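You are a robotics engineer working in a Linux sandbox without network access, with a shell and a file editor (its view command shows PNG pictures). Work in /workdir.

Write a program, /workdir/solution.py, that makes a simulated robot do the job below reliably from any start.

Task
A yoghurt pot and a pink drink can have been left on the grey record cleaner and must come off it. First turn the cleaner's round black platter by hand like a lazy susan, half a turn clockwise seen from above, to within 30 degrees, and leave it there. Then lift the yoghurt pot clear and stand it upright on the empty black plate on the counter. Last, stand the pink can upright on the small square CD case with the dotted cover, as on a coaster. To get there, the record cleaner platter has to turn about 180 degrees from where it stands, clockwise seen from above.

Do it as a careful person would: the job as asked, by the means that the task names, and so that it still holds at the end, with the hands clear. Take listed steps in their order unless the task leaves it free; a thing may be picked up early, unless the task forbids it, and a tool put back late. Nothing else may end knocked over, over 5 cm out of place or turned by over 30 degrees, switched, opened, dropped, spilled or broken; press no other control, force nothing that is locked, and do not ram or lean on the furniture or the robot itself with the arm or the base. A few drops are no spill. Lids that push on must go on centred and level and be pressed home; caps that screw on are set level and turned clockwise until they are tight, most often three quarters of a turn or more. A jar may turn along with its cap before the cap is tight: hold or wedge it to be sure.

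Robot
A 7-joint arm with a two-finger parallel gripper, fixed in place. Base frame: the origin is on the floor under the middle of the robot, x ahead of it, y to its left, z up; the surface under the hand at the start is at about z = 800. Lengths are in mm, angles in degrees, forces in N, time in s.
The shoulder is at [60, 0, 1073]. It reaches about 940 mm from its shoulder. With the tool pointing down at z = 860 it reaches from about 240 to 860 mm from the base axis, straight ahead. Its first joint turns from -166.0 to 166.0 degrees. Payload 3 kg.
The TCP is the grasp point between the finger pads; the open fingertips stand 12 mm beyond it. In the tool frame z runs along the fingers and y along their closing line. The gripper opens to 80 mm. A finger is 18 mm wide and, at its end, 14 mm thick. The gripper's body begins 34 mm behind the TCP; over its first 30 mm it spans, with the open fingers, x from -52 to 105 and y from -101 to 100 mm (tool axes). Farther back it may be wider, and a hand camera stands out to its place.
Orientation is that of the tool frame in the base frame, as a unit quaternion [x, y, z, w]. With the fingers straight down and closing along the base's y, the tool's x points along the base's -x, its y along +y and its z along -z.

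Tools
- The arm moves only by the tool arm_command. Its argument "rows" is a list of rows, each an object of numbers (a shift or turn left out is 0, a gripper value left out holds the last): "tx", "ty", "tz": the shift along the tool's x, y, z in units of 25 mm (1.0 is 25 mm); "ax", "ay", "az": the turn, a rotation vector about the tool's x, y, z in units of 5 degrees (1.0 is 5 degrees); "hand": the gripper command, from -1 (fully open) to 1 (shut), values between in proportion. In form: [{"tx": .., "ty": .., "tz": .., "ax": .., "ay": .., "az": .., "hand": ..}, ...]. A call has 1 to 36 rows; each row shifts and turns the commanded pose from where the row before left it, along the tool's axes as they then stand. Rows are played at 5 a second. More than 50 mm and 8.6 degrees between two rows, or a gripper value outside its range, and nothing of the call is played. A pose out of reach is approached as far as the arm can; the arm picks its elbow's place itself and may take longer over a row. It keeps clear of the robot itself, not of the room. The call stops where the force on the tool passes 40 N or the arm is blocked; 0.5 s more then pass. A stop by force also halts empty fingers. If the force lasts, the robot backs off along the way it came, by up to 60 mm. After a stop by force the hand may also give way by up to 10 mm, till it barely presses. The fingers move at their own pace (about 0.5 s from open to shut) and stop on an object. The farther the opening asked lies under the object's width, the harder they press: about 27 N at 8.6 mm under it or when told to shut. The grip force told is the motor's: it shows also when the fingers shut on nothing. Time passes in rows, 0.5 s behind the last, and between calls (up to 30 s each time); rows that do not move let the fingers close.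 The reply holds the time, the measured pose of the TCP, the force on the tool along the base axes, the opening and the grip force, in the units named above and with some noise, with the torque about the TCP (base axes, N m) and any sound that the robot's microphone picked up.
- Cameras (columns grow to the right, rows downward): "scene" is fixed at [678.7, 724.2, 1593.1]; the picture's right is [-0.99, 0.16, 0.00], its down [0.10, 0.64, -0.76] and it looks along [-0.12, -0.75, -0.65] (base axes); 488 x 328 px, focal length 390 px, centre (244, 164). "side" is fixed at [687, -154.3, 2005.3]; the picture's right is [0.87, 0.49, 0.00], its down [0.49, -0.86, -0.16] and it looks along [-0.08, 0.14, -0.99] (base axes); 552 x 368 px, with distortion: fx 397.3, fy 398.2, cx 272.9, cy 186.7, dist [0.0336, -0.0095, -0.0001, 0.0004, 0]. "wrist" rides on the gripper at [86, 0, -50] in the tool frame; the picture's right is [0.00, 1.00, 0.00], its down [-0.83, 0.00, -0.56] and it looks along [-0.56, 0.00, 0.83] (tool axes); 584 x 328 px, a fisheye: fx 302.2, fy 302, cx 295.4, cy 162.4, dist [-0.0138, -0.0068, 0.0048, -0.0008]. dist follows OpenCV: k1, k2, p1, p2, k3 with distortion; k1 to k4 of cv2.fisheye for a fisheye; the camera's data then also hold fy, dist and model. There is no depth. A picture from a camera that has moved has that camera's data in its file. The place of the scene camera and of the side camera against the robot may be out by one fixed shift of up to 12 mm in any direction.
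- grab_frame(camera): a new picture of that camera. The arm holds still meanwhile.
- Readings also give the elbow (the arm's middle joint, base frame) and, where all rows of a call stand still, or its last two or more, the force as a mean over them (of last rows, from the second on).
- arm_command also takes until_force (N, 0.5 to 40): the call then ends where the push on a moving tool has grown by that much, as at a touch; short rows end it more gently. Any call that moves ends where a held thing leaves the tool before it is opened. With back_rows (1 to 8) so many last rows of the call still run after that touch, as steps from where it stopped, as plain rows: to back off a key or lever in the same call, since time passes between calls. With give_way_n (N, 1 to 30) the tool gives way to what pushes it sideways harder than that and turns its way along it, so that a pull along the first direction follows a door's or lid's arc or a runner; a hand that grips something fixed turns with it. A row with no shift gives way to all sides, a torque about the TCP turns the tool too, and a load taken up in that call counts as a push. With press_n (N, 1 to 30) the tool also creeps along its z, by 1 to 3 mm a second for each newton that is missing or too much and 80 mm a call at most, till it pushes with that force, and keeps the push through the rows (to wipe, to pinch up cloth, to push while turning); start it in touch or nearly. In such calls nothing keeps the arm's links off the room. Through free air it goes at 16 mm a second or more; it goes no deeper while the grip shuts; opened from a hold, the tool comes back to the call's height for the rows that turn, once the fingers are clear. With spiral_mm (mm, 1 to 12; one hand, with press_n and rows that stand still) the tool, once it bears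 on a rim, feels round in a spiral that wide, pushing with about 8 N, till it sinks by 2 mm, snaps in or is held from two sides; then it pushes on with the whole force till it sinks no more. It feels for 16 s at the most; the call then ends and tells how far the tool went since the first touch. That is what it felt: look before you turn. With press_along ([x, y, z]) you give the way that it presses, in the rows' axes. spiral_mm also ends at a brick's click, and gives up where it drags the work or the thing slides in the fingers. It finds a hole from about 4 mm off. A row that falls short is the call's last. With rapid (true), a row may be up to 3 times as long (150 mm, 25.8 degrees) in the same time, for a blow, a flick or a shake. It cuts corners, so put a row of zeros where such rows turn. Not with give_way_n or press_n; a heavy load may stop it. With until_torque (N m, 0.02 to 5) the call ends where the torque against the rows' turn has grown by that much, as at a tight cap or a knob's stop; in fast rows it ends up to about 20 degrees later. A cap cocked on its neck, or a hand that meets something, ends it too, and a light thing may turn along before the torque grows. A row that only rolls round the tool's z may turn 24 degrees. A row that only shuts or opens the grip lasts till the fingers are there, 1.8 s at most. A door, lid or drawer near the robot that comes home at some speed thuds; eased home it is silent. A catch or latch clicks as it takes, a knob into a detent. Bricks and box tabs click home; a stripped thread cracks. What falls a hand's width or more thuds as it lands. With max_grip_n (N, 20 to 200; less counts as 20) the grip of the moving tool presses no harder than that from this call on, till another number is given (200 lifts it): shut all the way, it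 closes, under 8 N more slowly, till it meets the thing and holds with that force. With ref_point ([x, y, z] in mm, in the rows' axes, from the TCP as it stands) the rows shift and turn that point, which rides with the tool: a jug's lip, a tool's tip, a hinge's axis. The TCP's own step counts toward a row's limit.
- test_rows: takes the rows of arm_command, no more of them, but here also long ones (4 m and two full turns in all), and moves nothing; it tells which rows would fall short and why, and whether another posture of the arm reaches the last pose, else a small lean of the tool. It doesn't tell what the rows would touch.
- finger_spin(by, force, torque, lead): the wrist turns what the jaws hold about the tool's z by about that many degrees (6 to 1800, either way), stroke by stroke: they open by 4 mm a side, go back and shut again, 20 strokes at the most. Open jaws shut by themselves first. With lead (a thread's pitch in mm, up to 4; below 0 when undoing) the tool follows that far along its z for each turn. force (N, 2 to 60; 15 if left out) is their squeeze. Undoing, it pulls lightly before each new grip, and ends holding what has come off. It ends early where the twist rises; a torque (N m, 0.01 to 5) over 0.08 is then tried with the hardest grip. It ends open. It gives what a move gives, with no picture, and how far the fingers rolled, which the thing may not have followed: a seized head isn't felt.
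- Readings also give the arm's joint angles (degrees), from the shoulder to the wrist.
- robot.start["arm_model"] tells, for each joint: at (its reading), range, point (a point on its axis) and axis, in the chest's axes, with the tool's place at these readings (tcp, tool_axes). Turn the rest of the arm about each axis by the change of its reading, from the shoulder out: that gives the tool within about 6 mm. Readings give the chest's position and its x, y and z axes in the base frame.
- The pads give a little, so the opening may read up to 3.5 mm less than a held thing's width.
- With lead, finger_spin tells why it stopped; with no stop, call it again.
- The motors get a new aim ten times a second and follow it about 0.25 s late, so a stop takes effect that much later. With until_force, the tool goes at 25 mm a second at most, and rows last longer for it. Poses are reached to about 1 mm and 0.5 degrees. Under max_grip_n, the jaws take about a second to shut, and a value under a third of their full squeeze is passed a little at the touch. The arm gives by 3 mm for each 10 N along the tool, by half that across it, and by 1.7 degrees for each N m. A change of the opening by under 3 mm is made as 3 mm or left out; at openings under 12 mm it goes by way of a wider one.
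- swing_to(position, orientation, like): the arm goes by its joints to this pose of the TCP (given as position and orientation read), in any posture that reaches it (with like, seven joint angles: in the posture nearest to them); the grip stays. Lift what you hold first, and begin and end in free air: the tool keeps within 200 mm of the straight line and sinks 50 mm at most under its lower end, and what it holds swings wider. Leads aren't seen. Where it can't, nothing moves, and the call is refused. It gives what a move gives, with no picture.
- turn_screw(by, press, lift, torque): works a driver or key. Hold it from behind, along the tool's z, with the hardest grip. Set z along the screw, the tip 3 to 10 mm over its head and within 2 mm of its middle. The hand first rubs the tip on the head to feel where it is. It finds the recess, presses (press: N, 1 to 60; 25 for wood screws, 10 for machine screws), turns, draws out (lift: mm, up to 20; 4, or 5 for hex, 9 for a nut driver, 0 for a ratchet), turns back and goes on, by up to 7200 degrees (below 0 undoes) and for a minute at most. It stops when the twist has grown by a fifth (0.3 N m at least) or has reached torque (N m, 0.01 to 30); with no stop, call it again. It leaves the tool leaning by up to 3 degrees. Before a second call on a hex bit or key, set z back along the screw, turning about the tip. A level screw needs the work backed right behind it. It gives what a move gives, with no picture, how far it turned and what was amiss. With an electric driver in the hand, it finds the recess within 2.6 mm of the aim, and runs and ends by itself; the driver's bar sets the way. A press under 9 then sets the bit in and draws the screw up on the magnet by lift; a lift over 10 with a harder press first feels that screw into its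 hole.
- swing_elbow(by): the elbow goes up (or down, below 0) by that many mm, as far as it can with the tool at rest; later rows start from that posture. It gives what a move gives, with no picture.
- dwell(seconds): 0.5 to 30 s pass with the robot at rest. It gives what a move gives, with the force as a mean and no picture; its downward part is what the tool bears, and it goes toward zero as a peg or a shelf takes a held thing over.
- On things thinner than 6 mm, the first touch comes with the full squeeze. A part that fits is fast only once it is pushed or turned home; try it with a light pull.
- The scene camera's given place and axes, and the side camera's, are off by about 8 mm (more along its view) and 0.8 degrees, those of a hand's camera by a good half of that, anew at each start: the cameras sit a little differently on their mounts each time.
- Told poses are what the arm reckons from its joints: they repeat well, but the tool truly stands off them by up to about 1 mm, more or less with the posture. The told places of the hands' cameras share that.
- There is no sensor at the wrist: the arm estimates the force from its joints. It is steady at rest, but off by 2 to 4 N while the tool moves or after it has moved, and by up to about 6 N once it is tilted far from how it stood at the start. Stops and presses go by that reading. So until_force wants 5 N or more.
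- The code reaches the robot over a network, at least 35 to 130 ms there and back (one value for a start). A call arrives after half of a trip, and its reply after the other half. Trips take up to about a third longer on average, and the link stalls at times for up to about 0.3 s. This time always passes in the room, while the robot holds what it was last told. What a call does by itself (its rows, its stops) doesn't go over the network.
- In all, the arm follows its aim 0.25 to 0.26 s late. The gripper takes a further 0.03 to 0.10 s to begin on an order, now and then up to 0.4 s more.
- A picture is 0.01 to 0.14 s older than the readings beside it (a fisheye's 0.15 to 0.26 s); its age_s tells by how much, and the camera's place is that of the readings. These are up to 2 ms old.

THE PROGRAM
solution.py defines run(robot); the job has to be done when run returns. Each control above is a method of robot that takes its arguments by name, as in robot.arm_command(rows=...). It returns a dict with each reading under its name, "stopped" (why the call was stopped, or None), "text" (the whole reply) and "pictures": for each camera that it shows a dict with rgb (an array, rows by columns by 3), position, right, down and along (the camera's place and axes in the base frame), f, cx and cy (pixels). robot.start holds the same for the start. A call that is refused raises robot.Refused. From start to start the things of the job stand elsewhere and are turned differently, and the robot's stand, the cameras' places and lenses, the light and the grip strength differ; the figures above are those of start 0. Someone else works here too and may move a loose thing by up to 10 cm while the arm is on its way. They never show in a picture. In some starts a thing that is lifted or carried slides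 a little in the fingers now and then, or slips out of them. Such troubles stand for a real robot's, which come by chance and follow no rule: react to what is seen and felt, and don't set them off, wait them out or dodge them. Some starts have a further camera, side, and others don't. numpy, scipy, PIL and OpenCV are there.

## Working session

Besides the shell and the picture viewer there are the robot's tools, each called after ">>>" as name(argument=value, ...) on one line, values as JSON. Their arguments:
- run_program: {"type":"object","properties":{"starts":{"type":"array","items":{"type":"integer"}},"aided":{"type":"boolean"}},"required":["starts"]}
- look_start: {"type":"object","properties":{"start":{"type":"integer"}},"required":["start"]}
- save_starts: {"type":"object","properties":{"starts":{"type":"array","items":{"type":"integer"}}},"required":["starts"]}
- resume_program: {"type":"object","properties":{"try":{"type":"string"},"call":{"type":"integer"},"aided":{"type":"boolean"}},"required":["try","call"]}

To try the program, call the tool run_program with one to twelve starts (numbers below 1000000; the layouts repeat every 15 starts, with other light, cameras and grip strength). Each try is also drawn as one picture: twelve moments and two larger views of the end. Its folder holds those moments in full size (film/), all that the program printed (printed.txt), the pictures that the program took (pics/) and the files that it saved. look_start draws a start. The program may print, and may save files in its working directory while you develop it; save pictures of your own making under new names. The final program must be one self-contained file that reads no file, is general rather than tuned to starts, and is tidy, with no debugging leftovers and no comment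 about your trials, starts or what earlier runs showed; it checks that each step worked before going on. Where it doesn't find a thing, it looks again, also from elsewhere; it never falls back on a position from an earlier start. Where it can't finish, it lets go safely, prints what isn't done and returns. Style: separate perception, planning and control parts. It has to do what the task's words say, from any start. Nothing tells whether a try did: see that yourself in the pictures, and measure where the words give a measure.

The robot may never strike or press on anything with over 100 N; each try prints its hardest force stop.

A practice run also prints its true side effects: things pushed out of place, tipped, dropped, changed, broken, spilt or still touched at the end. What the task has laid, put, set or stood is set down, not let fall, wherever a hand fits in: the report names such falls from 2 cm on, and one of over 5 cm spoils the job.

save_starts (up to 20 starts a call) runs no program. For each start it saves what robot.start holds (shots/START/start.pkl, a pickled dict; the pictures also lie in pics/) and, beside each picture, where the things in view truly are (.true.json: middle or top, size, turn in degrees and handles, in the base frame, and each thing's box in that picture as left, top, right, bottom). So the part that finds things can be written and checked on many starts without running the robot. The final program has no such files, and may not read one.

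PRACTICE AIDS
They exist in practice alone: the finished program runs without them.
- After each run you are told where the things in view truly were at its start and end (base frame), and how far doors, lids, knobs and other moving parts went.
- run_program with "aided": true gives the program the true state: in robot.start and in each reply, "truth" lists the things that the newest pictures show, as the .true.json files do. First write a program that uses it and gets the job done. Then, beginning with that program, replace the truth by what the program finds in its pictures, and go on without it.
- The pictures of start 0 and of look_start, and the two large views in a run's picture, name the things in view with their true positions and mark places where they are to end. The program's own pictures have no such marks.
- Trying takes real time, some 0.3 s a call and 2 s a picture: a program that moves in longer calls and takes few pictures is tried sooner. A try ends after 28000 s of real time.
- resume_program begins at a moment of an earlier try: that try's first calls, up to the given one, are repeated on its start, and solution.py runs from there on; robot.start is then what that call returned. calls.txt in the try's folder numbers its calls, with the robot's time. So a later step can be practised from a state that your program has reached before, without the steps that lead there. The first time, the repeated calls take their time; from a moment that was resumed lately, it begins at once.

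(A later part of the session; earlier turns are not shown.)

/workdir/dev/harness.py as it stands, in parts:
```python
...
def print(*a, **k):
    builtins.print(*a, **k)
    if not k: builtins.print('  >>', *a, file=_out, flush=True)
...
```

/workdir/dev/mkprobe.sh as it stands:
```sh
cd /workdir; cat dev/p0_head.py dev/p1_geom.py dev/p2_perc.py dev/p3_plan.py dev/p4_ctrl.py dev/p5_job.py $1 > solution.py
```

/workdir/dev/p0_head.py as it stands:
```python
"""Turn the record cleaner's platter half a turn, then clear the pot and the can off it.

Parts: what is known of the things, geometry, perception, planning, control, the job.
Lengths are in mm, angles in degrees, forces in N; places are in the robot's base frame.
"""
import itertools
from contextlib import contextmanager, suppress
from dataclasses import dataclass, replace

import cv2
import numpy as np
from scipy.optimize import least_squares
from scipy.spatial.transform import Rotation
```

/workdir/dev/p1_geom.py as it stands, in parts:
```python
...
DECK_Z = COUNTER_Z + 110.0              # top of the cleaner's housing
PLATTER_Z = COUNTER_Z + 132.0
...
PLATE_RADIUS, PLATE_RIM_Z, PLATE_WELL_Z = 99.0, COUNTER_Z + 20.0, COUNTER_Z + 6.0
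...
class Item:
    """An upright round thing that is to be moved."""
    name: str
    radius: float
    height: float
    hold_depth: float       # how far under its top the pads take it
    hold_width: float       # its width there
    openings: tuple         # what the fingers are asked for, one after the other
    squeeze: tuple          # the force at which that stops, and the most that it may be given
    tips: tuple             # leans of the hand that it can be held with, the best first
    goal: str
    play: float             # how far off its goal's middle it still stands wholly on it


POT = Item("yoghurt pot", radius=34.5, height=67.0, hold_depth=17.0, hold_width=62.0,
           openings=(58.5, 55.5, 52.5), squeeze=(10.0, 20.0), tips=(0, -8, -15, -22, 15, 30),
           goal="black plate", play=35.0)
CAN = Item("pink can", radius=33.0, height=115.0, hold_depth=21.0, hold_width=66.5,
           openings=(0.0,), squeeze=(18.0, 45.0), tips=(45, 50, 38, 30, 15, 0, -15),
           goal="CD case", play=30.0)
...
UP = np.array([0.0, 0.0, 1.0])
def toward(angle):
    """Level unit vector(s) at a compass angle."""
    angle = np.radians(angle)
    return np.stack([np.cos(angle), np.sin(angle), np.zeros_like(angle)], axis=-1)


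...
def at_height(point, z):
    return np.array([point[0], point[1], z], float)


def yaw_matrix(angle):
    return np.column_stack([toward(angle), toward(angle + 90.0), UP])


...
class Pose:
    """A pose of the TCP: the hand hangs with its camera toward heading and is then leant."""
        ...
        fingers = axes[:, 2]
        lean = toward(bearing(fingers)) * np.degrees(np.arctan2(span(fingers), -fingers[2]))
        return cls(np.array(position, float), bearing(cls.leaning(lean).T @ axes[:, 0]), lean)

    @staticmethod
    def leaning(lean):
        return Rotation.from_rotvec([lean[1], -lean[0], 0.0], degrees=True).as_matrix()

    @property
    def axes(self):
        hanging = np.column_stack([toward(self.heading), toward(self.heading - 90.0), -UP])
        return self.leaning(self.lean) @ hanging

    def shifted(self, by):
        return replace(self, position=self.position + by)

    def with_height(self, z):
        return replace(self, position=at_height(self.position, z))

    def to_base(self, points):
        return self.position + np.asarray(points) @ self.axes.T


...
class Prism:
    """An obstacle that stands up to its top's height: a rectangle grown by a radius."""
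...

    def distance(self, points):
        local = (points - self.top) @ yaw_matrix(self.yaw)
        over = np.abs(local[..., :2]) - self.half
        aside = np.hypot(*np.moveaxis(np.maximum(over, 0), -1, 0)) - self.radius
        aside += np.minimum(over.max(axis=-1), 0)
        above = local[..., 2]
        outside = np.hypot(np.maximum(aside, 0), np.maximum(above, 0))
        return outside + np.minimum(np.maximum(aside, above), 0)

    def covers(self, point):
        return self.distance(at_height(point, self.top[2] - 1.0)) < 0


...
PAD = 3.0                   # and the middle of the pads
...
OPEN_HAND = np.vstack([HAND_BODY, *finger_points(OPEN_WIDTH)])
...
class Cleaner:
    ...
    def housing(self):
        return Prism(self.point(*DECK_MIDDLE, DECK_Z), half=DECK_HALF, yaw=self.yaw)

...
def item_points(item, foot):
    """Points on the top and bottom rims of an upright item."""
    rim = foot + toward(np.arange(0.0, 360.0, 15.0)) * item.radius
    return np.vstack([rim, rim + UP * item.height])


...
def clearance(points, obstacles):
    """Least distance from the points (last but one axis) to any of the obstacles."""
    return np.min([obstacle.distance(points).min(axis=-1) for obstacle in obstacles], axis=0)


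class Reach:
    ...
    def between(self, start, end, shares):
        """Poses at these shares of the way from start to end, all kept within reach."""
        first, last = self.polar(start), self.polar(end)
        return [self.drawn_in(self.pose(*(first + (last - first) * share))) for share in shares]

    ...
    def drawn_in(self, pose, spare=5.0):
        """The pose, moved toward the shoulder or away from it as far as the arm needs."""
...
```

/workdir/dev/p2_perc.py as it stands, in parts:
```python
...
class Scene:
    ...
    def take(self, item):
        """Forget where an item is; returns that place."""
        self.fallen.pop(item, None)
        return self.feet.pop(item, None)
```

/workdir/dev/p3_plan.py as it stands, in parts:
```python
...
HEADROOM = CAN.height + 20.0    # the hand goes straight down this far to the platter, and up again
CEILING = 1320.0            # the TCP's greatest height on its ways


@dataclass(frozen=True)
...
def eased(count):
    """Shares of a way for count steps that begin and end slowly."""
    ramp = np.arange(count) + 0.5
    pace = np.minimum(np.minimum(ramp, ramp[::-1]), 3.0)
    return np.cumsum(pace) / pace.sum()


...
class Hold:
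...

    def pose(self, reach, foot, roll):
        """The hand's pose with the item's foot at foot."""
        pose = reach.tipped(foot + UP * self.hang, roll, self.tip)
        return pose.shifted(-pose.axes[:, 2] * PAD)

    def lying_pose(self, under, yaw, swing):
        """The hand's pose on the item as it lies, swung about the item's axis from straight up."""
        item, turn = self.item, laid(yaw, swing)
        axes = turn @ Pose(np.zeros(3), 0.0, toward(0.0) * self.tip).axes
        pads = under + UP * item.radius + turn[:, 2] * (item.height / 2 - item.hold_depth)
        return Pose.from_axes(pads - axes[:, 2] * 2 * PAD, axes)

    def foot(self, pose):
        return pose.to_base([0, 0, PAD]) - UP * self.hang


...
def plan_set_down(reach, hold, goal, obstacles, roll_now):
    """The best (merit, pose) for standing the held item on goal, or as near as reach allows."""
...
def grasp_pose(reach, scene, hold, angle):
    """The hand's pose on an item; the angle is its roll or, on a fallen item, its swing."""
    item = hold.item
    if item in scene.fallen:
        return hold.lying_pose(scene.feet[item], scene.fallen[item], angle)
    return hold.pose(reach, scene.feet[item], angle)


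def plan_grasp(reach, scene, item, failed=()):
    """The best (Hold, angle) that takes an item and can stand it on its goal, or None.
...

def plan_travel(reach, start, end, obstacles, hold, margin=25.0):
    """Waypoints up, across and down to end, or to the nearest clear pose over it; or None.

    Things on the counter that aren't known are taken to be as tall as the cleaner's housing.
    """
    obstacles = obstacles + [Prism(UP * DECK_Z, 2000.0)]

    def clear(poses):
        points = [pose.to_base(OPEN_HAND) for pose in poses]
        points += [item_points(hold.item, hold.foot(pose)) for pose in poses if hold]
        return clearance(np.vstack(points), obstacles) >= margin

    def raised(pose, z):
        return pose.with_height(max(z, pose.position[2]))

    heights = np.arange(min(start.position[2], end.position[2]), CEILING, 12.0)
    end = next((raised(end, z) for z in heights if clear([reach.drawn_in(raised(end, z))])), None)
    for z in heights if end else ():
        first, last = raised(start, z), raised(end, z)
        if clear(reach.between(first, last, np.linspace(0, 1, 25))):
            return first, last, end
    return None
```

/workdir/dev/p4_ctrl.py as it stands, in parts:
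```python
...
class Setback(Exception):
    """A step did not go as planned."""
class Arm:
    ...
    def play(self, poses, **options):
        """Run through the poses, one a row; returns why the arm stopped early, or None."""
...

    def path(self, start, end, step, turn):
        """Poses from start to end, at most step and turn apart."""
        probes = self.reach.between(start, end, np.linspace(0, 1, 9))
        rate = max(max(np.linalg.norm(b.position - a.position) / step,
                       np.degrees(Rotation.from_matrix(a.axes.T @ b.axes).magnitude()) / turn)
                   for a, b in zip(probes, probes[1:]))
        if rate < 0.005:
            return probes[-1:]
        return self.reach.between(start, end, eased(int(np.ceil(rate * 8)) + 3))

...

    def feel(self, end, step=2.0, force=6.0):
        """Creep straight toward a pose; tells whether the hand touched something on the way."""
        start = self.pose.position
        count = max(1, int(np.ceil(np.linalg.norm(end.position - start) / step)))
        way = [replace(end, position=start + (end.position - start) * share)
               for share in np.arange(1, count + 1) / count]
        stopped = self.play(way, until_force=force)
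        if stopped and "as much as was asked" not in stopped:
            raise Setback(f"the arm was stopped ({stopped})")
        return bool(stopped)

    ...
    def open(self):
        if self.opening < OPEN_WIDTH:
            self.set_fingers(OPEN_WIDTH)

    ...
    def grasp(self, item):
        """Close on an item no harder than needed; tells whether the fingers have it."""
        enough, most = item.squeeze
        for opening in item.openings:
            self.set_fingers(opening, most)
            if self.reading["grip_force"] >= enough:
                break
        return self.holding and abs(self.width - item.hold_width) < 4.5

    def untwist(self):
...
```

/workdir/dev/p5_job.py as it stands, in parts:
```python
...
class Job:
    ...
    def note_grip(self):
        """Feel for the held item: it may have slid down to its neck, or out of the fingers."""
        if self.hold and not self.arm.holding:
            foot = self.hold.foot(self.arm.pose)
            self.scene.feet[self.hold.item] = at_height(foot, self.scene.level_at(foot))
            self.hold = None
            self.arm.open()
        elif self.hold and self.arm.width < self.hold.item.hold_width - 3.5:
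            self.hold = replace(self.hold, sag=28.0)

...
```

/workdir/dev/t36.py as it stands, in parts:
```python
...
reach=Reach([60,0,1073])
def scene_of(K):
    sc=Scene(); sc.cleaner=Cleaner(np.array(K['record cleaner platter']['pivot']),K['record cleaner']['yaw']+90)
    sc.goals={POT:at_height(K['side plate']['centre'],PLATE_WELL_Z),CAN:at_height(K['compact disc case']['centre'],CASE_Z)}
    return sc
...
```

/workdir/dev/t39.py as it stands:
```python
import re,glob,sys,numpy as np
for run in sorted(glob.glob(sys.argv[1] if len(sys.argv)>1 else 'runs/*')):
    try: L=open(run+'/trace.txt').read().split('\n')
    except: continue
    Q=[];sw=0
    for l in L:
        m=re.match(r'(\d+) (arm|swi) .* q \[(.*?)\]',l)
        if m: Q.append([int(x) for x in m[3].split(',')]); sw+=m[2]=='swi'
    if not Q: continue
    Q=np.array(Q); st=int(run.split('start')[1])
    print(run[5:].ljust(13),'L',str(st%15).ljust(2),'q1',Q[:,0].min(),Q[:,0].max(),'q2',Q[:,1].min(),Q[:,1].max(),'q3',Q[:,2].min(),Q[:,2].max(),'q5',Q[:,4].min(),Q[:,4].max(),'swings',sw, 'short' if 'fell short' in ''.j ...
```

```bash
cd /workdir; L=$(grep -n "45.0" runs/032_start208/trace.txt | grep max_grip | head -1 | cut -d: -f1); sed -n "$((L-8)),$((L+62))p" runs/032_start208/trace.txt | cut -c1-230; echo ======; L=$(grep -n "max_grip_n': 45.0" runs/032_start404/trace.txt | head -1 | cut -d: -f1); sed -n "$((L-2)),$((L+16))p" runs/032_start404/trace.txt | cut -c1-230; python3 dev/t39.py 'runs/032*'
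```

```text
49 arm 35  t 132.6 [398.2, 614.4, 1137.1] F [-0.4, -2.0, 0.3] w 80.0 gf 0.1 q [92, 10, -30, 115, 17, 11, -193]  
50 look wrist
    sight_can 1.98 [417.0, 650.0, 932.0] 0 err [0.1, 0.2]
51 arm 6  t 134.5 [397.6, 613.9, 1066.6] F [-0.4, -0.9, 0.8] w 80.0 gf 0.0 q [77, 15, -14, 119, 22, 2, -198]  
52 look wrist
    sight_can 2.21 [417.0, 650.0, 932.0] 0 err [0.1, 0.5]
53 arm 2  t 135.6 [397.4, 614.0, 1066.7] F [-0.4, -0.9, 0.7] w 80.0 gf 0.0 q [77, 15, -14, 119, 22, 2, -198]  
54 arm 12 {'until_force': 8.0} t 138.7 [416.5, 648.7, 1028.3] F [-1.0, -1.4, 0.8] w 80.0 gf 0.0 q [66, 24, -3, 111, 12, 0, -190]  
55 arm 4 {'max_grip_n': 45.0} t 140.3 [416.2, 648.7, 1028.2] F [-1.0, -1.3, 0.6] w 65.5 gf 44.0 q [65, 24, -3, 111, 12, 0, -190]  
56 arm 7  t 142.2 [415.3, 648.1, 1052.6] F [-1.1, -1.8, -3.6] w 65.5 gf 44.2 q [66, 22, -4, 111, 11, 3, -189]  
57 arm 29  t 146.0 [654.4, 469.4, 1085.8] F [-0.8, -1.7, 0.5] w 0.0 gf 32.2 q [50, 22, -11, 105, 15, 8, -191] stopped in row 14: the held thing left the tool 
  >> Setback: the arm was stopped (stopped in row 14: the held thing left the tool; the commanded pose is now the measured one).
58 arm 4 {'max_grip_n': 20.0} t 147.8 [654.3, 469.3, 1085.5] F [-0.8, -1.7, 1.0] w 80.0 gf 0.0 q [50, 22, -11, 105, 15, 8, -191]  
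59 arm 8  t 150.0 [622.4, 444.2, 1071.2] F [0.2, -0.4, 1.3] w 80.0 gf 0.0 q [53, 17, -15, 110, 10, 20, -187]  
60 look wrist
      TRUE drink can [417.0, 650.0, 989.0] -> [576.0, 554.0, 967.0] tilt 0
    sight_can -0.33 [667.0, 462.0, 800.0] 0 err [91.1, -92.4]
    sight_can 0.40 [521.0, 587.0, 800.0] 0 err [-54.6, 32.9]
    sight_can 0.48 [594.0, 551.0, 932.0] 0 err [17.9, -3.2]
    sight_can 1.51 [576.0, 554.0, 910.0] 0 err [0.1, 0.3]
    sight_can 0.68 [537.0, 576.0, 845.0] 0 err [-38.9, 22.0]
    sight_can 0.40 [521.0, 587.0, 805.0] 0 err [-54.8, 32.6]
    sight_lying_can 0.53 [652.0, 498.0, 800.0] 208 err [75.6, -56.0]
    sight_lying_can 0.66 [504.0, 625.0, 800.0] 209 err [-71.5, 70.8]
    sight_lying_can 0.55 [615.0, 542.0, 932.0] 209 err [39.1, -11.8]
    sight_lying_can 0.57 [604.0, 566.0, 910.0] 57 err [27.6, 12.5]
    sight_lying_can 0.70 [538.0, 559.0, 845.0] 22 err [-38.5, 5.0]
    sight_lying_can 0.69 [508.0, 623.0, 805.0] 208 err [-68.1, 69.2]
61 arm 19  t 163.6 [683.3, 426.1, 1069.5] F [1.0, 0.3, 0.8] w 80.0 gf 0.1 q [56, 46, -33, 57, 9, 80, -98]  
62 look wrist
    sight_can -0.20 [667.0, 462.0, 800.0] 0 err [91.3, -91.5]
    sight_can 0.66 [564.0, 572.0, 800.0] 0 err [-11.8, 18.0]
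    sight_can 0.51 [498.0, 337.0, 932.0] 0 err [-77.9, -216.6]
    sight_can 0.59 [450.0, 338.0, 910.0] 0 err [-126.1, -216.3]
    sight_can 0.53 [583.0, 544.0, 845.0] 0 err [7.1, -9.6]
    sight_can 0.66 [567.0, 568.0, 805.0] 0 err [-9.2, 14.4]
    sight_lying_can 0.34 [682.0, 460.0, 800.0] 224 err [105.6, -94.2]
    sight_lying_can 0.64 [562.0, 668.0, 800.0] 398 err [-13.8, 114.3]
    sight_lying_can 0.55 [695.0, 306.0, 932.0] 226 err [118.5, -247.9]
    sight_lying_can 0.38 [669.0, 543.0, 910.0] 160 err [92.7, -11.0]
    sight_lying_can 0.43 [565.0, 617.0, 845.0] 44 err [-10.8, 63.3]
    sight_lying_can 0.66 [564.0, 664.0, 805.0] 400 err [-11.7, 110.3]
63 arm 19  t 178.0 [565.3, 399.6, 1048.7] F [-0.4, -0.2, 0.2] w 80.0 gf 0.1 q [82, 26, -51, 98, 22, 67, -13]  
64 look wrist
    sight_can -0.41 [665.0, 457.0, 800.0] 0 err [89.0, -97.3]
    sight_can 0.65 [580.0, 575.0, 800.0] 0 err [3.5, 21.3]
    sight_can 0.09 [619.0, 317.0, 932.0] 0 err [43.3, -236.6]
    sight_can 0.13 [537.0, 498.0, 910.0] 0 err [-39.2, -56.1]
    sight_can 0.31 [567.0, 516.0, 845.0] 0 err [-9.5, -38.1]
    sight_can 0.68 [579.0, 575.0, 805.0] 0 err [3.5, 21.2]
    sight_lying_can 0.43 [632.0, 450.0, 800.0] 97 err [55.7, -104.1]
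    sight_lying_can 0.71 [616.0, 631.0, 800.0] 293 err [40.0, 77.2]
    sight_lying_can 0.47 [567.0, 476.0, 932.0] 319 err [-9.2, -77.7]
    sight_lying_can 0.53 [593.0, 499.0, 910.0] 143 err [16.5, -54.8]
    sight_lying_can 0.52 [551.0, 507.0, 845.0] 277 err [-25.1, -46.5]
    sight_lying_can 0.65 [607.0, 636.0, 805.0] 102 err [31.5, 81.6]
65 arm 15  t 190.8 [601.9, 484.0, 1069.7] F [-0.1, -0.9, 1.3] w 80.0 gf 0.0 q [62, 49, -46, 55, 44, 96, 48]  
66 look wrist
    sight_can -0.17 [652.0, 467.0, 800.0] 0 err [75.7, -87.3]
    sight_can 0.37 [589.0, 572.0, 800.0] 0 err [13.0, 17.9]
    sight_can 0.50 [576.0, 552.0, 932.0] 0 err [0.2, -2.3]
    sight_can 2.04 [576.0, 555.0, 910.0] 0 err [-0.1, 0.5]
    sight_case 0.42 [860.0, 191.0, 810.0] 272 err [-56.4, -3.5]
67 arm 36  t 200.9 [550.5, 523.1, 1113.3] F [0.1, -1.2, 0.9] w 80.0 gf 0.0 q [65, 14, -18, 112, 15, 12, -181]  
68 arm 5  t 202.4 [548.2, 524.6, 1115.0] F [-0.1, -1.0, 0.7] w 80.0 gf 0.1 q [63, 13, -15, 114, 13, 9, -190]  
69 look wrist
    sight_can 1.79 [576.0, 554.0, 910.0] 0 err [0.4, 0.4]
70 arm 6  t 204.3 [548.9, 524.2, 1044.5] F [-0.6, -0.2, 0.1] w 80.0 gf 0.1 q [53, 19, -5, 116, 12, -1, -190]  
71 look wrist
    sight_can 1.88 [576.0, 554.0, 910.0] 0 err [0.4, 0.4]
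72 arm 2  t 205.4 [547.5, 524.7, 1045.1] F [-0.4, -1.3, -0.1] w 80.0 gf 0.1 q [52, 19, -4, 116, 12, -1, -190]  
======
76 arm 2  t 197.3 [338.6, 767.9, 1067.5] F [1.1, 0.5, 0.0] w 80.0 gf 0.2 q [82, 34, -13, 90, 19, 13, -193]  
77 arm 11 {'until_force': 8.0} t 200.2 [351.4, 803.0, 1028.1] F [-0.5, 1.3, 0.2] w 80.0 gf 0.1 q [79, 44, -11, 78, 19, 14, -192]  
78 arm 4 {'max_grip_n': 45.0} t 201.8 [350.6, 803.1, 1027.6] F [-0.5, 1.3, 0.1] w 65.1 gf 25.9 q [79, 44, -11, 78, 18, 14, -192]  
79 arm 7  t 203.8 [351.0, 803.0, 1052.5] F [-1.1, 1.2, -4.2] w 63.2 gf 25.7 q [79, 42, -11, 78, 18, 16, -191]  
80 arm 33  t 211.1 [711.8, 195.2, 1038.5] F [-0.3, 0.2, -3.2] w 60.1 gf 24.8 q [24, 14, -5, 124, 17, -3, -195]  
81 look wrist
      TRUE drink can [353.0, 806.0, 989.0] -> [714.0, 194.0, 976.0] tilt 2
    sight_case 1.32 [806.0, 226.0, 810.0] 220 err [0.9, 1.0]
82 arm 12  t 214.9 [804.3, 226.0, 959.7] F [-0.7, 1.3, -2.8] w 59.8 gf 24.4 q [18, 36, 0, 102, 8, -4, -187]  
83 arm 30 {'until_force': 6.0} t 217.9 [804.9, 225.6, 940.4] F [0.2, 0.6, 0.9] w 0.0 gf 18.1 q [18, 39, 0, 102, 7, -6, -186] stopped in row 12: the held thing left the tool 
  >> Setback: the arm was stopped (stopped in row 12: the held thing left the tool; the commanded pose is now the measured one).
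84 arm 4 {'max_grip_n': 20.0} t 219.7 [804.7, 225.9, 940.5] F [0.2, 0.7, 0.7] w 80.0 gf 0.0 q [18, 39, 0, 102, 7, -6, -186]  
85 arm 12  t 222.9 [764.8, 213.6, 1081.1] F [0.8, 1.6, 0.0] w 80.0 gf 0.0 q [22, 19, -6, 104, 4, 22, -182]  
86 look wrist
      TRUE drink can [714.0, 194.0, 976.0] -> [809.0, 228.0, 868.0] tilt 0
    sight_can 1.50 [810.0, 225.0, 810.0] 0 err [0.9, -3.5]
    sight_case 0.82 [805.0, 226.0, 810.0] 218 err [0.1, 1.0]
87 arm 32  t 230.5 [77.2, 870.9, 1065.2] F [1.7, 0.6, -0.5] w 80.0 gf 0.0 q [89, 53, 4, 48, -20, 51, -146]  
88 look wrist
032_start200  L 5  q1 -40 135 q2 -66 48 q3 -113 18 q5 -62 33 swings 1 
032_start208  L 13 q1 32 102 q2 -64 49 q3 -54 21 q5 -37 44 swings 1 
032_start210  L 0  q1 -53 157 q2 -54 55 q3 -123 29 q5 -59 41 swings 1 
032_start211  L 1  q1 -22 66 q2 -51 47 q3 -62 4 q5 -56 36 swings 0 
032_start3    L 3  q1 12 92 q2 -42 55 q3 -29 11 q5 -28 24 swings 0 
032_start4    L 4  q1 19 103 q2 -66 59 q3 -36 7 q5 -24 36 swings 0 
032_start404  L 14 q1 18 89 q2 -54 54 q3 -15 32 q5 -33 20 swings 0 
032_start500  L 5  q1 -41 135 q2 -67 48 q3 -114 19 q5 -60 28 swings 1 
```

View /workdir/runs/032_start208/film.png

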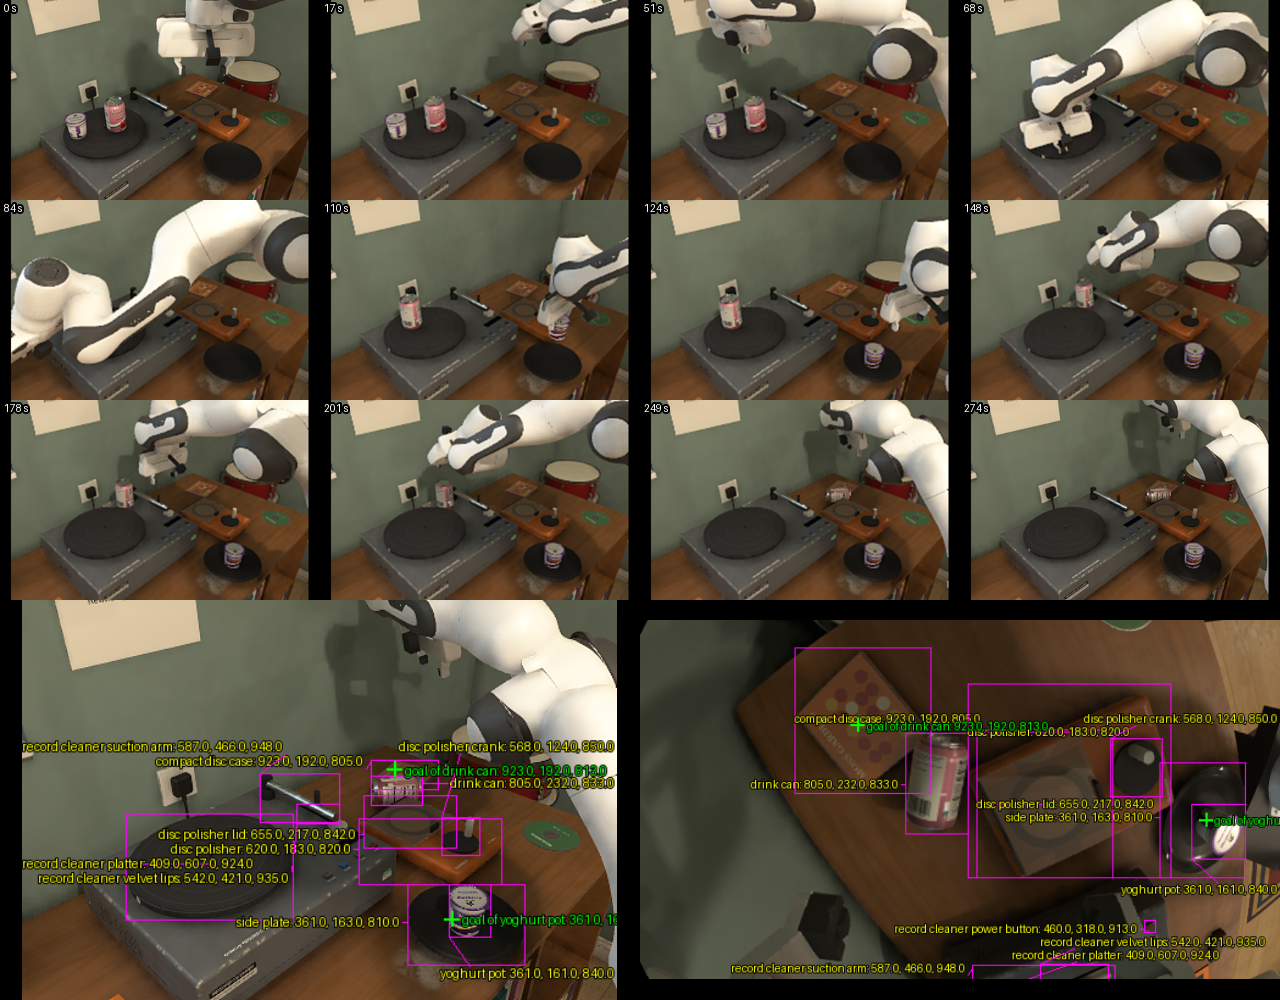

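```bash
cd /workdir && cat dev/t37.py | head -30; python3 dev/t37.py | tail -45; for f in $(grep -l "left the tool" runs/*/trace.txt); do echo "== $f"; grep -E "left the tool|TRUE drink can" $f | grep -v ">>" | awk '/left the tool/{p=2} p>0{print; p--}' | sed -E 's/ F \[[^]]*\]//; s/ q \[[^]]*\]//' | cut -c1-150; done
```

```text
import re,glob
# height of the TCP at each set-down touch
for run in sorted(glob.glob('runs/0[12]*')):
    try: L=open(run+'/trace.txt').read().split('\n')
    except: continue
    out=[]
    for l in L:
        m=re.match(r'(\d+) arm (\d+) (\{.*?\})? ?t ([\d.]+) \[(.*?)\] F \[(.*?)\] w ([\d.]+) gf ([-\d.]+)',l)
        if m and 'TOUCH' in l and 50<float(m[7])<70: out.append(f'w{m[7]} z{m[5].split(",")[2]}')
    if out: print(run[5:],out)
013_start10 ['w60.3 z 859.0', 'w65.8 z 906.9']
013_start3 ['w60.9 z 858.6', 'w64.9 z 906.3']
013_start5 ['w60.4 z 859.1', 'w65.3 z 906.1']
013_start7 ['w60.8 z 859.1', 'w65.1 z 906.5']
014_start101 ['w60.5 z 859.5', 'w65.4 z 912.1', 'w65.4 z 912.0']
014_start103 ['w61.0 z 860.1', 'w65.7 z 910.0', 'w65.7 z 909.9']
014_start105 ['w60.4 z 859.2', 'w65.8 z 906.4']
014_start111 ['w60.5 z 859.0', 'w65.1 z 907.7']
014_start17 ['w61.0 z 864.4', 'w61.0 z 864.4', 'w65.9 z 906.7']
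014_start23 ['w61.4 z 859.0', 'w65.8 z 907.0']
014_start27 ['w60.5 z 859.1']
014_start29 ['w61.1 z 858.9', 'w65.0 z 913.6', 'w65.0 z 913.4']
018_start200 ['w61.1 z 859.4', 'w65.1 z 911.3', 'w65.1 z 911.3']
018_start201 ['w61.2 z 859.3', 'w65.2 z 906.2']
018_start202 ['w61.3 z 861.1', 'w61.3 z 861.0', 'w65.5 z 906.3']
018_start203 ['w61.6 z 860.1', 'w65.8 z 907.0']
018_start204 ['w61.2 z 858.8', 'w65.1 z 913.0', 'w65.1 z 913.0']
018_start205 ['w60.7 z 859.5', 'w65.8 z 906.8']
018_start206 ['w60.8 z 858.9', 'w65.8 z 906.5']
018_start207 ['w60.5 z 859.2', 'w65.1 z 913.1', 'w65.1 z 913.2']
018_start208 ['w60.9 z 860.0', 'w65.8 z 907.0']
018_start209 ['w61.0 z 864.1', 'w61.3 z 864.2', 'w65.8 z 906.6']
018_start210 ['w60.5 z 858.8', 'w65.1 z 906.8']
018_start211 ['w61.3 z 859.4', 'w65.3 z 906.9']
019_start300 ['w60.2 z 859.0', 'w65.8 z 906.2']
019_start302 ['w60.5 z 859.0', 'w65.8 z 907.0']
019_start305 ['w60.6 z 858.7', 'w65.5 z 907.6']
019_start308 ['w61.4 z 859.2', 'w65.0 z 909.1', 'w65.0 z 908.7']
019_start312 ['w61.2 z 859.7', 'w65.1 z 909.4', 'w65.1 z 909.3']
019_start314 ['w60.8 z 859.3', 'w65.0 z 908.2', 'w65.0 z 908.1']
021_start400 ['w61.0 z 859.6', 'w65.5 z 907.6']
021_start401 ['w60.5 z 858.5']
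021_start402 ['w60.2 z 858.5', 'w65.2 z 910.6', 'w65.2 z 910.6']
021_start403 ['w61.0 z 859.9', 'w65.3 z 906.4']
021_start404 ['w61.1 z 859.4', 'w65.1 z 906.4']
021_start405 ['w60.9 z 859.7', 'w65.7 z 906.9']
028_start404 ['w65.1 z 906.6']
028_start405 ['w65.5 z 891.8']
028_start408 ['w65.2 z 898.8', 'w65.2 z 908.8', 'w65.2 z 908.8', 'w65.5 z 906.4']
028_start409 ['w65.7 z 886.3']
029_start23 ['w60.6 z 864.3', 'w60.6 z 864.3', 'w65.0 z 914.3', 'w65.0 z 914.3']
029_start27 ['w60.6 z 858.7', 'w65.0 z 913.7', 'w65.0 z 913.7']
029_start312 ['w61.2 z 864.3', 'w61.2 z 864.2', 'w65.1 z 910.6', 'w65.1 z 910.5']
029_start401 ['w60.8 z 859.4', 'w65.5 z 906.3']
== runs/014_start23/trace.txt
68 arm 7  t 167.9 [414.2, 725.9, 1053.0] w 60.6 gf 0.8 stopped in row 7: the held thing left the tool 
      TRUE drink can [413.0, 726.0, 989.0] -> [650.0, 220.0, 997.0] tilt 1
== runs/014_start27/trace.txt
68 arm 36  t 179.7 [612.9, 208.6, 1085.1] w 59.2 gf 0.0 stopped in row 28: the held thing left the tool ['heard: thud']
      TRUE drink can [405.0, 760.0, 989.0] -> [781.0, -44.0, 33.0] tilt 90
== runs/019_start312/trace.txt
74 arm 30  t 178.0 [407.2, 753.1, 1108.2] w 59.5 gf 0.1 stopped in row 6: the held thing left the tool 
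      TRUE drink can [406.0, 759.0, 1014.0] -> [405.0, 757.0, 989.0] tilt 0
== runs/019_start314/trace.txt
69 arm 7  t 176.1 [347.5, 804.6, 1052.8] w 63.4 gf 0.0 stopped in row 7: the held thing left the tool 
      TRUE drink can [349.0, 806.0, 989.0] -> [268.0, 726.0, 989.0] tilt 0
87 arm 7  t 204.8 [347.4, 673.5, 1053.4] w 63.4 gf 0.0 stopped in row 7: the held thing left the tool 
      TRUE drink can [349.0, 675.0, 990.0] -> [348.0, 676.0, 1015.0] tilt 0
== runs/021_start401/trace.txt
138 arm 30  t 335.3 [740.2, 356.7, 1084.8] w 59.8 gf 0.0 stopped in row 19: the held thing left the tool ['heard: thud']
      TRUE drink can [405.0, 760.0, 1014.0] -> [801.0, 333.0, 837.0] tilt 84
== runs/026_start404/trace.txt
31 arm 29  t 71.7 [294.8, 809.2, 1129.7] w 63.2 gf 0.0 stopped in row 5: the held thing left the tool 
      TRUE drink can [297.0, 812.0, 1014.0] -> [297.0, 811.0, 989.0] tilt 0
44 arm 35  t 96.0 [711.7, 191.1, 1116.5] w 62.9 gf 10.6 stopped in row 30: the held thing left the tool 
      TRUE drink can [298.0, 811.0, 1014.0] -> [604.0, 102.0, 834.0] tilt 89
== runs/028_start404/trace.txt
23 arm 36  t 58.2 [364.6, 670.3, 1145.4] w 0.0 gf 19.7 stopped in row 10: the held thing left the tool 
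      TRUE drink can [326.0, 689.0, 989.0] -> [323.0, 688.0, 989.0] tilt 0
37 arm 30  t 88.9 [322.5, 684.7, 1120.8] w 11.5 gf 0.0 stopped in row 6: the held thing left the tool 
      TRUE drink can [323.0, 688.0, 989.0] -> [326.0, 687.0, 989.0] tilt 0
== runs/032_start208/trace.txt
57 arm 29  t 146.0 [654.4, 469.4, 1085.8] w 0.0 gf 32.2 stopped in row 14: the held thing left the tool 
      TRUE drink can [417.0, 650.0, 989.0] -> [576.0, 554.0, 967.0] tilt 0
76 arm 26  t 216.4 [783.6, 269.6, 1090.9] w 0.0 gf 32.7 stopped in row 16: the held thing left the tool ['heard: thud']
      TRUE drink can [576.0, 554.0, 967.0] -> [805.0, 232.0, 833.0] tilt 90
== runs/032_start404/trace.txt
83 arm 30 {'until_force': 6.0} t 217.9 [804.9, 225.6, 940.4] w 0.0 gf 18.1 stopped in row 12: the held thing left the tool 
      TRUE drink can [714.0, 194.0, 976.0] -> [809.0, 228.0, 868.0] tilt 0
```

```bash
cd /workdir && cat dev/t36.py; sed -n '/^75 /,$p' runs/032_start208/trace.txt | grep -vE "sight_(can|lying_can) (0\.|-)" | head -24 | cut -c1-200
```

```text
import sys,pickle,json,glob,time
exec(''.join(open(f'dev/{n}.py').read() for n in ('p0_head','p1_geom','p2_perc','p3_plan')))
# layouts from logged runs: (cleaner, plate, case, can, pot)
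def layouts():
    out={}
    for run in sorted(glob.glob('runs/0[12]*_start*/log.pkl')):
        n=int(run.split('start')[1].split('/')[0])%15
        if n in out: continue
        L=pickle.load(open(run,'rb')); K=L[-1].get('known',{}); K0={}
        for e in L:
            for t in e.get('truth') or []: K0.setdefault(t['name'],t)
        if all(k in K0 for k in ('record cleaner','side plate','compact disc case','drink can','yoghurt pot','record cleaner platter')): out[n]=K0
    return out
try: LAY=pickle.load(open('dev/layouts.pkl','rb'))
except Exception: LAY=layouts(); pickle.dump(LAY,open('dev/layouts.pkl','wb'))
reach=Reach([60,0,1073])
def scene_of(K):
    sc=Scene(); sc.cleaner=Cleaner(np.array(K['record cleaner platter']['pivot']),K['record cleaner']['yaw']+90)
    sc.goals={POT:at_height(K['side plate']['centre'],PLATE_WELL_Z),CAN:at_height(K['compact disc case']['centre'],CASE_Z)}
    return sc
if __name__=='__main__':
  rng=np.random.default_rng(0); tot=[]
  for n,K in sorted(LAY.items()):
    sc=scene_of(K); P=sc.cleaner.pivot; line=''
    for item,name in ((POT,'yoghurt pot'),(CAN,'drink can')):
        sc.feet[item]=at_height(2*P-np.array(K[name]['centre']),PLATTER_Z)
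    for item in (POT,CAN):
        h,r=plan_grasp(reach,sc,item); m,p=plan_set_down(reach,h,sc.goals[item],sc.obstacles(but=[item]),r)
        line+=f' {item.name[-3:]} tip{h.tip} roll{r:.0f} merit{m:.0f} short{span(h.foot(p)-sc.goals[item]):.0f}'
        sc.feet[item]=sc.goals[item]
    ok=[]
    while len(ok)<12:
        f=sc.goals[CAN]+(P-sc.goals[CAN])*rng.uniform(-.1,.4)+np.r_[rng.normal(size=2)*70,0]; f[2]=sc.level_at(f)
        if f[2]>815 or min(o.distance(f+UP*20) for o in sc.cleaner.obstacles())<45: continue
        sc.feet[CAN]=f; sc.fallen[CAN]=rng.uniform(0,360)
        g=plan_grasp(reach,sc,CAN); ok.append(g is not None); tot.append((reach.distance(f),abs(wrap(sc.fallen[CAN]-reach.bearing(f))),ok[-1]))
    print(n,line,'case dist',round(reach.distance(sc.goals[CAN])),'lying ok',sum(ok),'/12')
  tot=np.array(tot)
  for d0,d1 in ((0,600),(600,700),(700,800),(800,1100)):
    print(d0,[f"{tot[m,2].sum():.0f}/{m.sum()}" for a in (0,45,90,135) for m in [(tot[:,0]>d0)&(tot[:,0]<=d1)&(tot[:,1]>=a)&(tot[:,1]<a+45)]])
75 arm 7  t 211.9 [575.6, 552.2, 1031.2] F [-0.4, 0.2, -3.2] w 65.5 gf 43.9 q [52, 26, -4, 108, 10, 1, -188]  
76 arm 26  t 216.4 [783.6, 269.6, 1090.9] F [-1.3, -1.1, 1.2] w 0.0 gf 32.7 q [32, 24, -12, 101, 15, 11, -191] stopped in row 16: the held thing left the tool ['heard: thud']
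  >> Setback: the arm was stopped (stopped in row 16: the held thing left the tool; the commanded pose is now the measured one).
77 arm 4 {'max_grip_n': 20.0} t 218.2 [783.5, 269.6, 1090.5] F [-1.4, -0.6, 1.6] w 79.8 gf 0.1 q [32, 24, -12, 101, 15, 10, -191]  
78 arm 8  t 220.4 [744.9, 255.8, 1071.2] F [-0.7, -0.2, 0.4] w 79.8 gf 0.1 q [34, 20, -15, 106, 10, 22, -187]  
79 look wrist
      TRUE drink can [576.0, 554.0, 967.0] -> [805.0, 232.0, 833.0] tilt 90
      TRUE compact disc case [916.0, 195.0, 805.0] -> [923.0, 192.0, 805.0] tilt 0
    sight_lying_can 1.33 [806.0, 232.0, 800.0] 277 err [0.6, -0.2]
    sight_lying_can 1.30 [805.0, 233.0, 805.0] 278 err [0.3, 0.6]
80 arm 19  t 232.4 [784.7, 215.5, 1068.9] F [-0.4, -0.6, 0.1] w 79.8 gf 0.0 q [38, 46, -33, 57, 10, 80, -98]  
81 look wrist
    sight_lying_can 1.33 [805.0, 230.0, 800.0] 277 err [0.1, -2.2]
    sight_case 1.31 [922.0, 192.0, 810.0] 328 err [-0.5, 0.2]
  >> Setback: the pink can can't be reached.
82 arm 8  t 238.8 [794.6, 173.8, 1070.0] F [-1.1, 0.2, 0.2] w 79.8 gf 0.0 q [37, 47, -36, 58, 12, 80, -99]  
83 look wrist
    sight_lying_can 1.31 [805.0, 229.0, 800.0] 277 err [0.1, -2.5]
    sight_case 1.30 [922.0, 192.0, 810.0] 327 err [-0.7, 0.2]
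  >> Setback: the pink can can't be reached.
84 arm 7  t 243.7 [795.2, 174.2, 1069.4] F [-1.5, -0.2, 0.3] w 79.8 gf 0.1 q [37, 47, -36, 57, 12, 81, -98]  
85 look wrist
    sight_lying_can 1.30 [805.0, 230.0, 800.0] 277 err [0.2, -1.6]
    sight_case 1.30 [922.0, 192.0, 810.0] 327 err [-0.7, 0.4]
```

```bash
cd /workdir && rm -rf dev_bak_032 && cp -r dev dev_bak_032 && python3 - <<'E'
def sub(p, old, new):
    s=open(p).read(); assert s.count(old)==1, (p, old, s.count(old)); open(p,'w').write(s.replace(old,new))
# items: the least width of a sound hold
sub('dev/p1_geom.py','''    hold_width: float       # its width there
''','''    hold_widths: tuple      # the least and the most that the opening reads there
''')
sub('dev/p1_geom.py','''POT = Item("yoghurt pot", radius=34.5, height=67.0, hold_depth=17.0, hold_width=62.0,
''','''POT = Item("yoghurt pot", radius=34.5, height=67.0, hold_depth=17.0, hold_widths=(57.5, 66.5),
''')
sub('dev/p1_geom.py','''CAN = Item("pink can", radius=33.0, height=115.0, hold_depth=21.0, hold_width=66.5,
''','''CAN = Item("pink can", radius=33.0, height=115.0, hold_depth=21.0, hold_widths=(63.9, 71.0),
''')
sub('dev/p4_ctrl.py','''        return self.holding and abs(self.width - item.hold_width) < 4.5
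''','''        return self.holding and item.hold_widths[0] < self.width < item.hold_widths[1]
''')
sub('dev/p5_job.py','''self.arm.width < self.hold.item.hold_width - 3.5:''','''self.arm.width < self.hold.item.hold_widths[0]:''')

sub('dev/p1_geom.py','''    def distance(self, points):
        local = (points - self.top) @ yaw_matrix(self.yaw)
        over = np.abs(local[..., :2]) - self.half
        aside = np.hypot(*np.moveaxis(np.maximum(over, 0), -1, 0)) - self.radius
        aside += np.minimum(over.max(axis=-1), 0)
        above = local[..., 2]
        outside = np.hypot(np.maximum(aside, 0), np.maximum(above, 0))
        return outside + np.minimum(np.maximum(aside, above), 0)

    def covers(self, point):
        return self.distance(at_height(point, self.top[2] - 1.0)) < 0
''','''    def aside(self, points):
        """How far points are from it as seen from above."""
        over = np.abs(((points - self.top) @ yaw_matrix(self.yaw))[..., :2]) - self.half
        outside = np.hypot(*np.moveaxis(np.maximum(over, 0), -1, 0))
        return outside + np.minimum(over.max(axis=-1), 0) - self.radius

    def distance(self, points):
        aside, above = self.aside(points), points[..., 2] - self.top[2]
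        outside = np.hypot(np.maximum(aside, 0), np.maximum(above, 0))
        return outside + np.minimum(np.maximum(aside, above), 0)

    def covers(self, point):
        return self.aside(point) < 0
''')
sub('dev/p1_geom.py','''    """Points on the top and bottom rims of an upright item."""
    rim = foot + toward(np.arange(0.0, 360.0, 15.0)) * item.radius
    return np.vstack([rim, rim + UP * item.height])
''','''    """Points round the foot, the middle and the top of an upright item."""
    ring = foot + toward(np.arange(0.0, 360.0, 15.0)) * item.radius
    return np.vstack([ring + UP * item.height * share for share in (0.0, 0.5, 1.0)])
''')
sub('dev/p3_plan.py','''    def pose(self, reach, foot, roll):
''','''    @property
    def axes(self):
        """The tool's axes in the item's own."""
        return Pose(np.zeros(3), 0.0, toward(0.0) * self.tip).axes

    @property
    def points(self):
        """Points on the item, in the tool frame."""
        return item_points(self.item, -UP * self.hang) @ self.axes + [0, 0, PAD]

    def pose(self, reach, foot, roll):
''')
sub('dev/p3_plan.py','''        axes = turn @ Pose(np.zeros(3), 0.0, toward(0.0) * self.tip).axes
''','''        axes = turn @ self.axes
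''')
sub('dev/p4_ctrl.py','''item_points(hold.item, hold.foot(pose))''','''pose.to_base(hold.points)''')
s=open('dev/p3_plan.py').read()
s=s[:s.index('def plan_travel')]+'''def plan_travel(reach, start, end, obstacles):
    """Waypoints for the empty hand up, across and down to end or to a clear pose over it; or None.

    Things on the counter that aren't known are taken to be as tall as the cleaner's housing.
    """
    obstacles = obstacles + [Prism(UP * DECK_Z, 2000.0)]

    def clear(poses):
        points = np.vstack([pose.to_base(OPEN_HAND) for pose in poses])
        return clearance(points, obstacles) >= MARGIN

    def raised(pose, z):
        return pose.with_height(max(z, pose.position[2]))

    heights = np.arange(min(start.position[2], end.position[2]), CEILING, 12.0)
    end = next((raised(end, z) for z in heights if clear([reach.drawn_in(raised(end, z))])), None)
    for z in heights if end else ():
        first, last = raised(start, z), raised(end, z)
        if clear(reach.between(first, last, np.linspace(0, 1, 25))):
            return first, last, end
    return None


def plan_carry(reach, start, end, obstacles, hold):
    """Close poses that take a held item to end or over it, no higher than it has to go; or None."""
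    obstacles = obstacles + [Prism(UP * PLATE_RIM_Z, 2000.0)]
    body = np.vstack([OPEN_HAND, hold.points])
    level = reach.between(start, end, np.linspace(0, 1, 33))
    points = np.array([pose.to_base(body) for pose in level])
    rises = [np.where(o.aside(points) < MARGIN, o.top[2] + MARGIN - points[..., 2], -np.inf)
             for o in obstacles]
    least = np.max(rises, axis=(0, 2)) + [pose.position[2] for pose in level]
    least[[0, -1]] = np.maximum(least[[0, -1]], [start.position[2], end.position[2]])
    # One hill over all that is in the way, with its corners rounded off outward.
    hill = np.minimum(np.maximum.accumulate(least), np.maximum.accumulate(least[::-1])[::-1])
    heights = uniform_filter1d(maximum_filter1d(hill, 3, mode="nearest"), 3, mode="nearest")
    if heights.max() > CEILING:
        return None
    way = [pose.with_height(z) for pose, z in zip(level, heights)] + [end.with_height(least[-1])]
    return [reach.drawn_in(pose) for pose in way]


'''
s=s.replace('''CEILING = 1320.0            # the TCP's greatest height on its ways
''','''CEILING = 1320.0            # the TCP's greatest height on its ways
MARGIN = 25.0               # what the hand and its load keep from all else on their ways
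''')
open('dev/p3_plan.py','w').write(s)
sub('dev/p0_head.py','''from scipy.optimize''','''from scipy.ndimage import maximum_filter1d, uniform_filter1d
from scipy.optimize''')

s=open('dev/p4_ctrl.py').read()
a=s.index('    def path(self, start, end, step, turn):'); b=s.index('    def feel(self')
s=s[:a]+'''    def paced(self, way, step, turn):
        """Poses along a way, at most step and turn apart, that begin and end slowly."""
        rows = np.cumsum([0.0] + [
            max(np.linalg.norm(b.position - a.position) / step,
                np.degrees(Rotation.from_matrix(a.axes.T @ b.axes).magnitude()) / turn, 1e-6)
            for a, b in zip(way, way[1:])])
        if rows[-1] < 0.04:
            return way[-1:]
        marks = np.interp(rows[-1] * eased(int(np.ceil(rows[-1])) + 3), rows, range(len(way)))
        legs = np.minimum(marks.astype(int), len(way) - 2)
        return [self.reach.between(way[leg], way[leg + 1], [mark - leg])[0]
                for leg, mark in zip(legs, marks)]

    def run_through(self, poses):
        stopped = self.play(poses + poses[-1:])
        if stopped:
            raise Setback(f"the arm was stopped ({stopped})")

    def glide(self, way):
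        """Go through free air along closely spaced poses, and come to rest."""
        self.run_through(self.paced([self.pose] + way, step=36.0, turn=7.5))

    def move(self, *waypoints, step=42.0, turn=7.5, precision=3.0):
        """Go through free air by way of these poses, halting at each."""
        for _ in range(2):
            poses = []
            for first, last in zip((self.pose,) + waypoints, waypoints):
                poses += self.paced(self.reach.between(first, last, np.linspace(0, 1, 9)), step, turn)
            self.run_through(poses)
            if np.linalg.norm(self.pose.position - poses[-1].position) < precision:
                return
            waypoints = (poses[-1],)

'''+s[b:]
open('dev/p4_ctrl.py','w').write(s)
E
cat > dev/t40.py <<'E'
# height of the can's foot over what is beneath it along the carry, per layout
exec(open('dev/t36.py').read().split("if __name__")[0])
import time
def ground(sc,f):
    tops=[o for o in sc.obstacles() if o.aside(f)<26]
    top=max(tops,key=lambda o:o.top[2])
    return top.top[2], top.aside(f)>-10 or top.radius in (9,14,38)
def risk(sc,hold,way):
    tot=w=0
    for a,b in zip(way,way[1:]):
        for p in reach.between(a,b,[.1,.3,.5,.7,.9]):
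            f=hold.foot(p); g,edge=ground(sc,f); d=np.linalg.norm(a.position-b.position)
            tot+=d*(0.9 if edge else np.clip((f[2]-g-25)/170,.05,.85)); w+=d
    return tot/w,w/5
for n,K in sorted(LAY.items()):
    sc=scene_of(K); P=sc.cleaner.pivot
    sc.feet[CAN]=at_height(2*P-np.array(K['drink can']['centre']),PLATTER_Z); sc.feet[POT]=sc.goals[POT]
    h,r=plan_grasp(reach,sc,CAN); start=grasp_pose(reach,sc,h,r).shifted(UP*25); sc.take(CAN)
    m,p=plan_set_down(reach,h,sc.goals[CAN],sc.obstacles(),r)
    t=time.time(); way=plan_carry(reach,start,p.shifted(UP*35-toward(p.heading)*100),sc.obstacles(),h); t=time.time()-t
    gap=clearance(np.vstack([q.to_base(np.vstack([OPEN_HAND,h.points])) for q in way[1:]]),sc.obstacles())
    z=max(q.position[2] for q in way); e=p.shifted(UP*130-toward(p.heading)*100)
    old=[start]+reach.between(start.with_height(z),e.with_height(z),np.linspace(0,1,20))+[e,p.shifted(UP*55),p]
    new=[start]+way+[p.shifted(UP*35),p]
    print(n,'tip',h.tip,'t%.2f gap %.0f'%(t,gap),'risk old %.2f/%.0f new %.2f/%.0f'%(*risk(sc,h,old),*risk(sc,h,new)),[int(h.foot(q)[2]-800) for q in way[::2]])
E
python3 dev/t40.py; grep -hE "TRUE (side plate|compact)" runs/*/trace.txt | sort | uniq -c | sort -rn | head
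```

```text
0 tip 45 t0.04 gap 25 risk old 0.63/999 new 0.44/932 [157, 157, 157, 177, 187, 187, 187, 143, 96, 69, 69, 69, 69, 69, 69, 61, 44]
1 tip 45 t0.03 gap 25 risk old 0.62/788 new 0.43/730 [157, 157, 157, 167, 187, 187, 187, 187, 169, 117, 83, 74, 69, 69, 69, 69, 69]
2 tip 45 t0.02 gap 25 risk old 0.63/935 new 0.44/883 [157, 157, 157, 167, 187, 187, 187, 187, 135, 83, 74, 70, 70, 70, 70, 70, 53]
3 tip 45 t0.02 gap 25 risk old 0.69/981 new 0.42/874 [157, 167, 187, 204, 204, 169, 126, 90, 69, 69, 69, 69, 69, 69, 61, 44, 44]
5 tip 45 t0.02 gap 25 risk old 0.66/846 new 0.50/791 [157, 157, 167, 187, 187, 187, 187, 152, 106, 79, 69, 69, 69, 69, 69, 69, 53]
6 tip 45 t0.02 gap 25 risk old 0.64/861 new 0.36/810 [157, 157, 157, 167, 187, 187, 187, 187, 152, 100, 59, 45, 45, 45, 45, 45, 45]
7 tip 45 t0.02 gap 25 risk old 0.65/826 new 0.37/775 [157, 157, 167, 187, 187, 187, 187, 169, 117, 76, 51, 44, 44, 44, 44, 44, 44]
8 tip 45 t0.02 gap 25 risk old 0.65/830 new 0.49/786 [157, 157, 177, 187, 187, 187, 169, 126, 100, 74, 70, 70, 70, 70, 70, 70, 70]
9 tip 45 t0.02 gap 25 risk old 0.65/993 new 0.43/927 [157, 157, 157, 177, 187, 187, 187, 152, 100, 74, 69, 69, 69, 69, 61, 44, 44]
10 tip 45 t0.02 gap 25 risk old 0.63/832 new 0.47/773 [157, 157, 157, 177, 187, 187, 187, 187, 152, 100, 75, 69, 69, 69, 69, 69, 69]
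11 tip 45 t0.02 gap 25 risk old 0.63/933 new 0.40/877 [157, 157, 157, 167, 187, 187, 187, 187, 135, 80, 71, 70, 70, 70, 70, 61, 45]
12 tip 45 t0.02 gap 25 risk old 0.63/889 new 0.46/834 [157, 157, 167, 187, 187, 187, 187, 143, 97, 71, 69, 69, 69, 69, 69, 69, 53]
13 tip 45 t0.02 gap 25 risk old 0.61/898 new 0.37/862 [157, 157, 157, 157, 167, 187, 187, 187, 187, 135, 83, 74, 69, 69, 69, 69, 69]
14 tip 45 t0.02 gap 25 risk old 0.63/993 new 0.44/931 [157, 157, 157, 167, 187, 187, 187, 169, 106, 77, 69, 69, 69, 69, 69, 53, 44]
      1       TRUE compact disc case [916.0, 195.0, 805.0] -> [923.0, 192.0, 805.0] tilt 0
      1       TRUE compact disc case [738.0, 228.0, 805.0] -> [742.0, 228.0, 805.0] tilt 0
```

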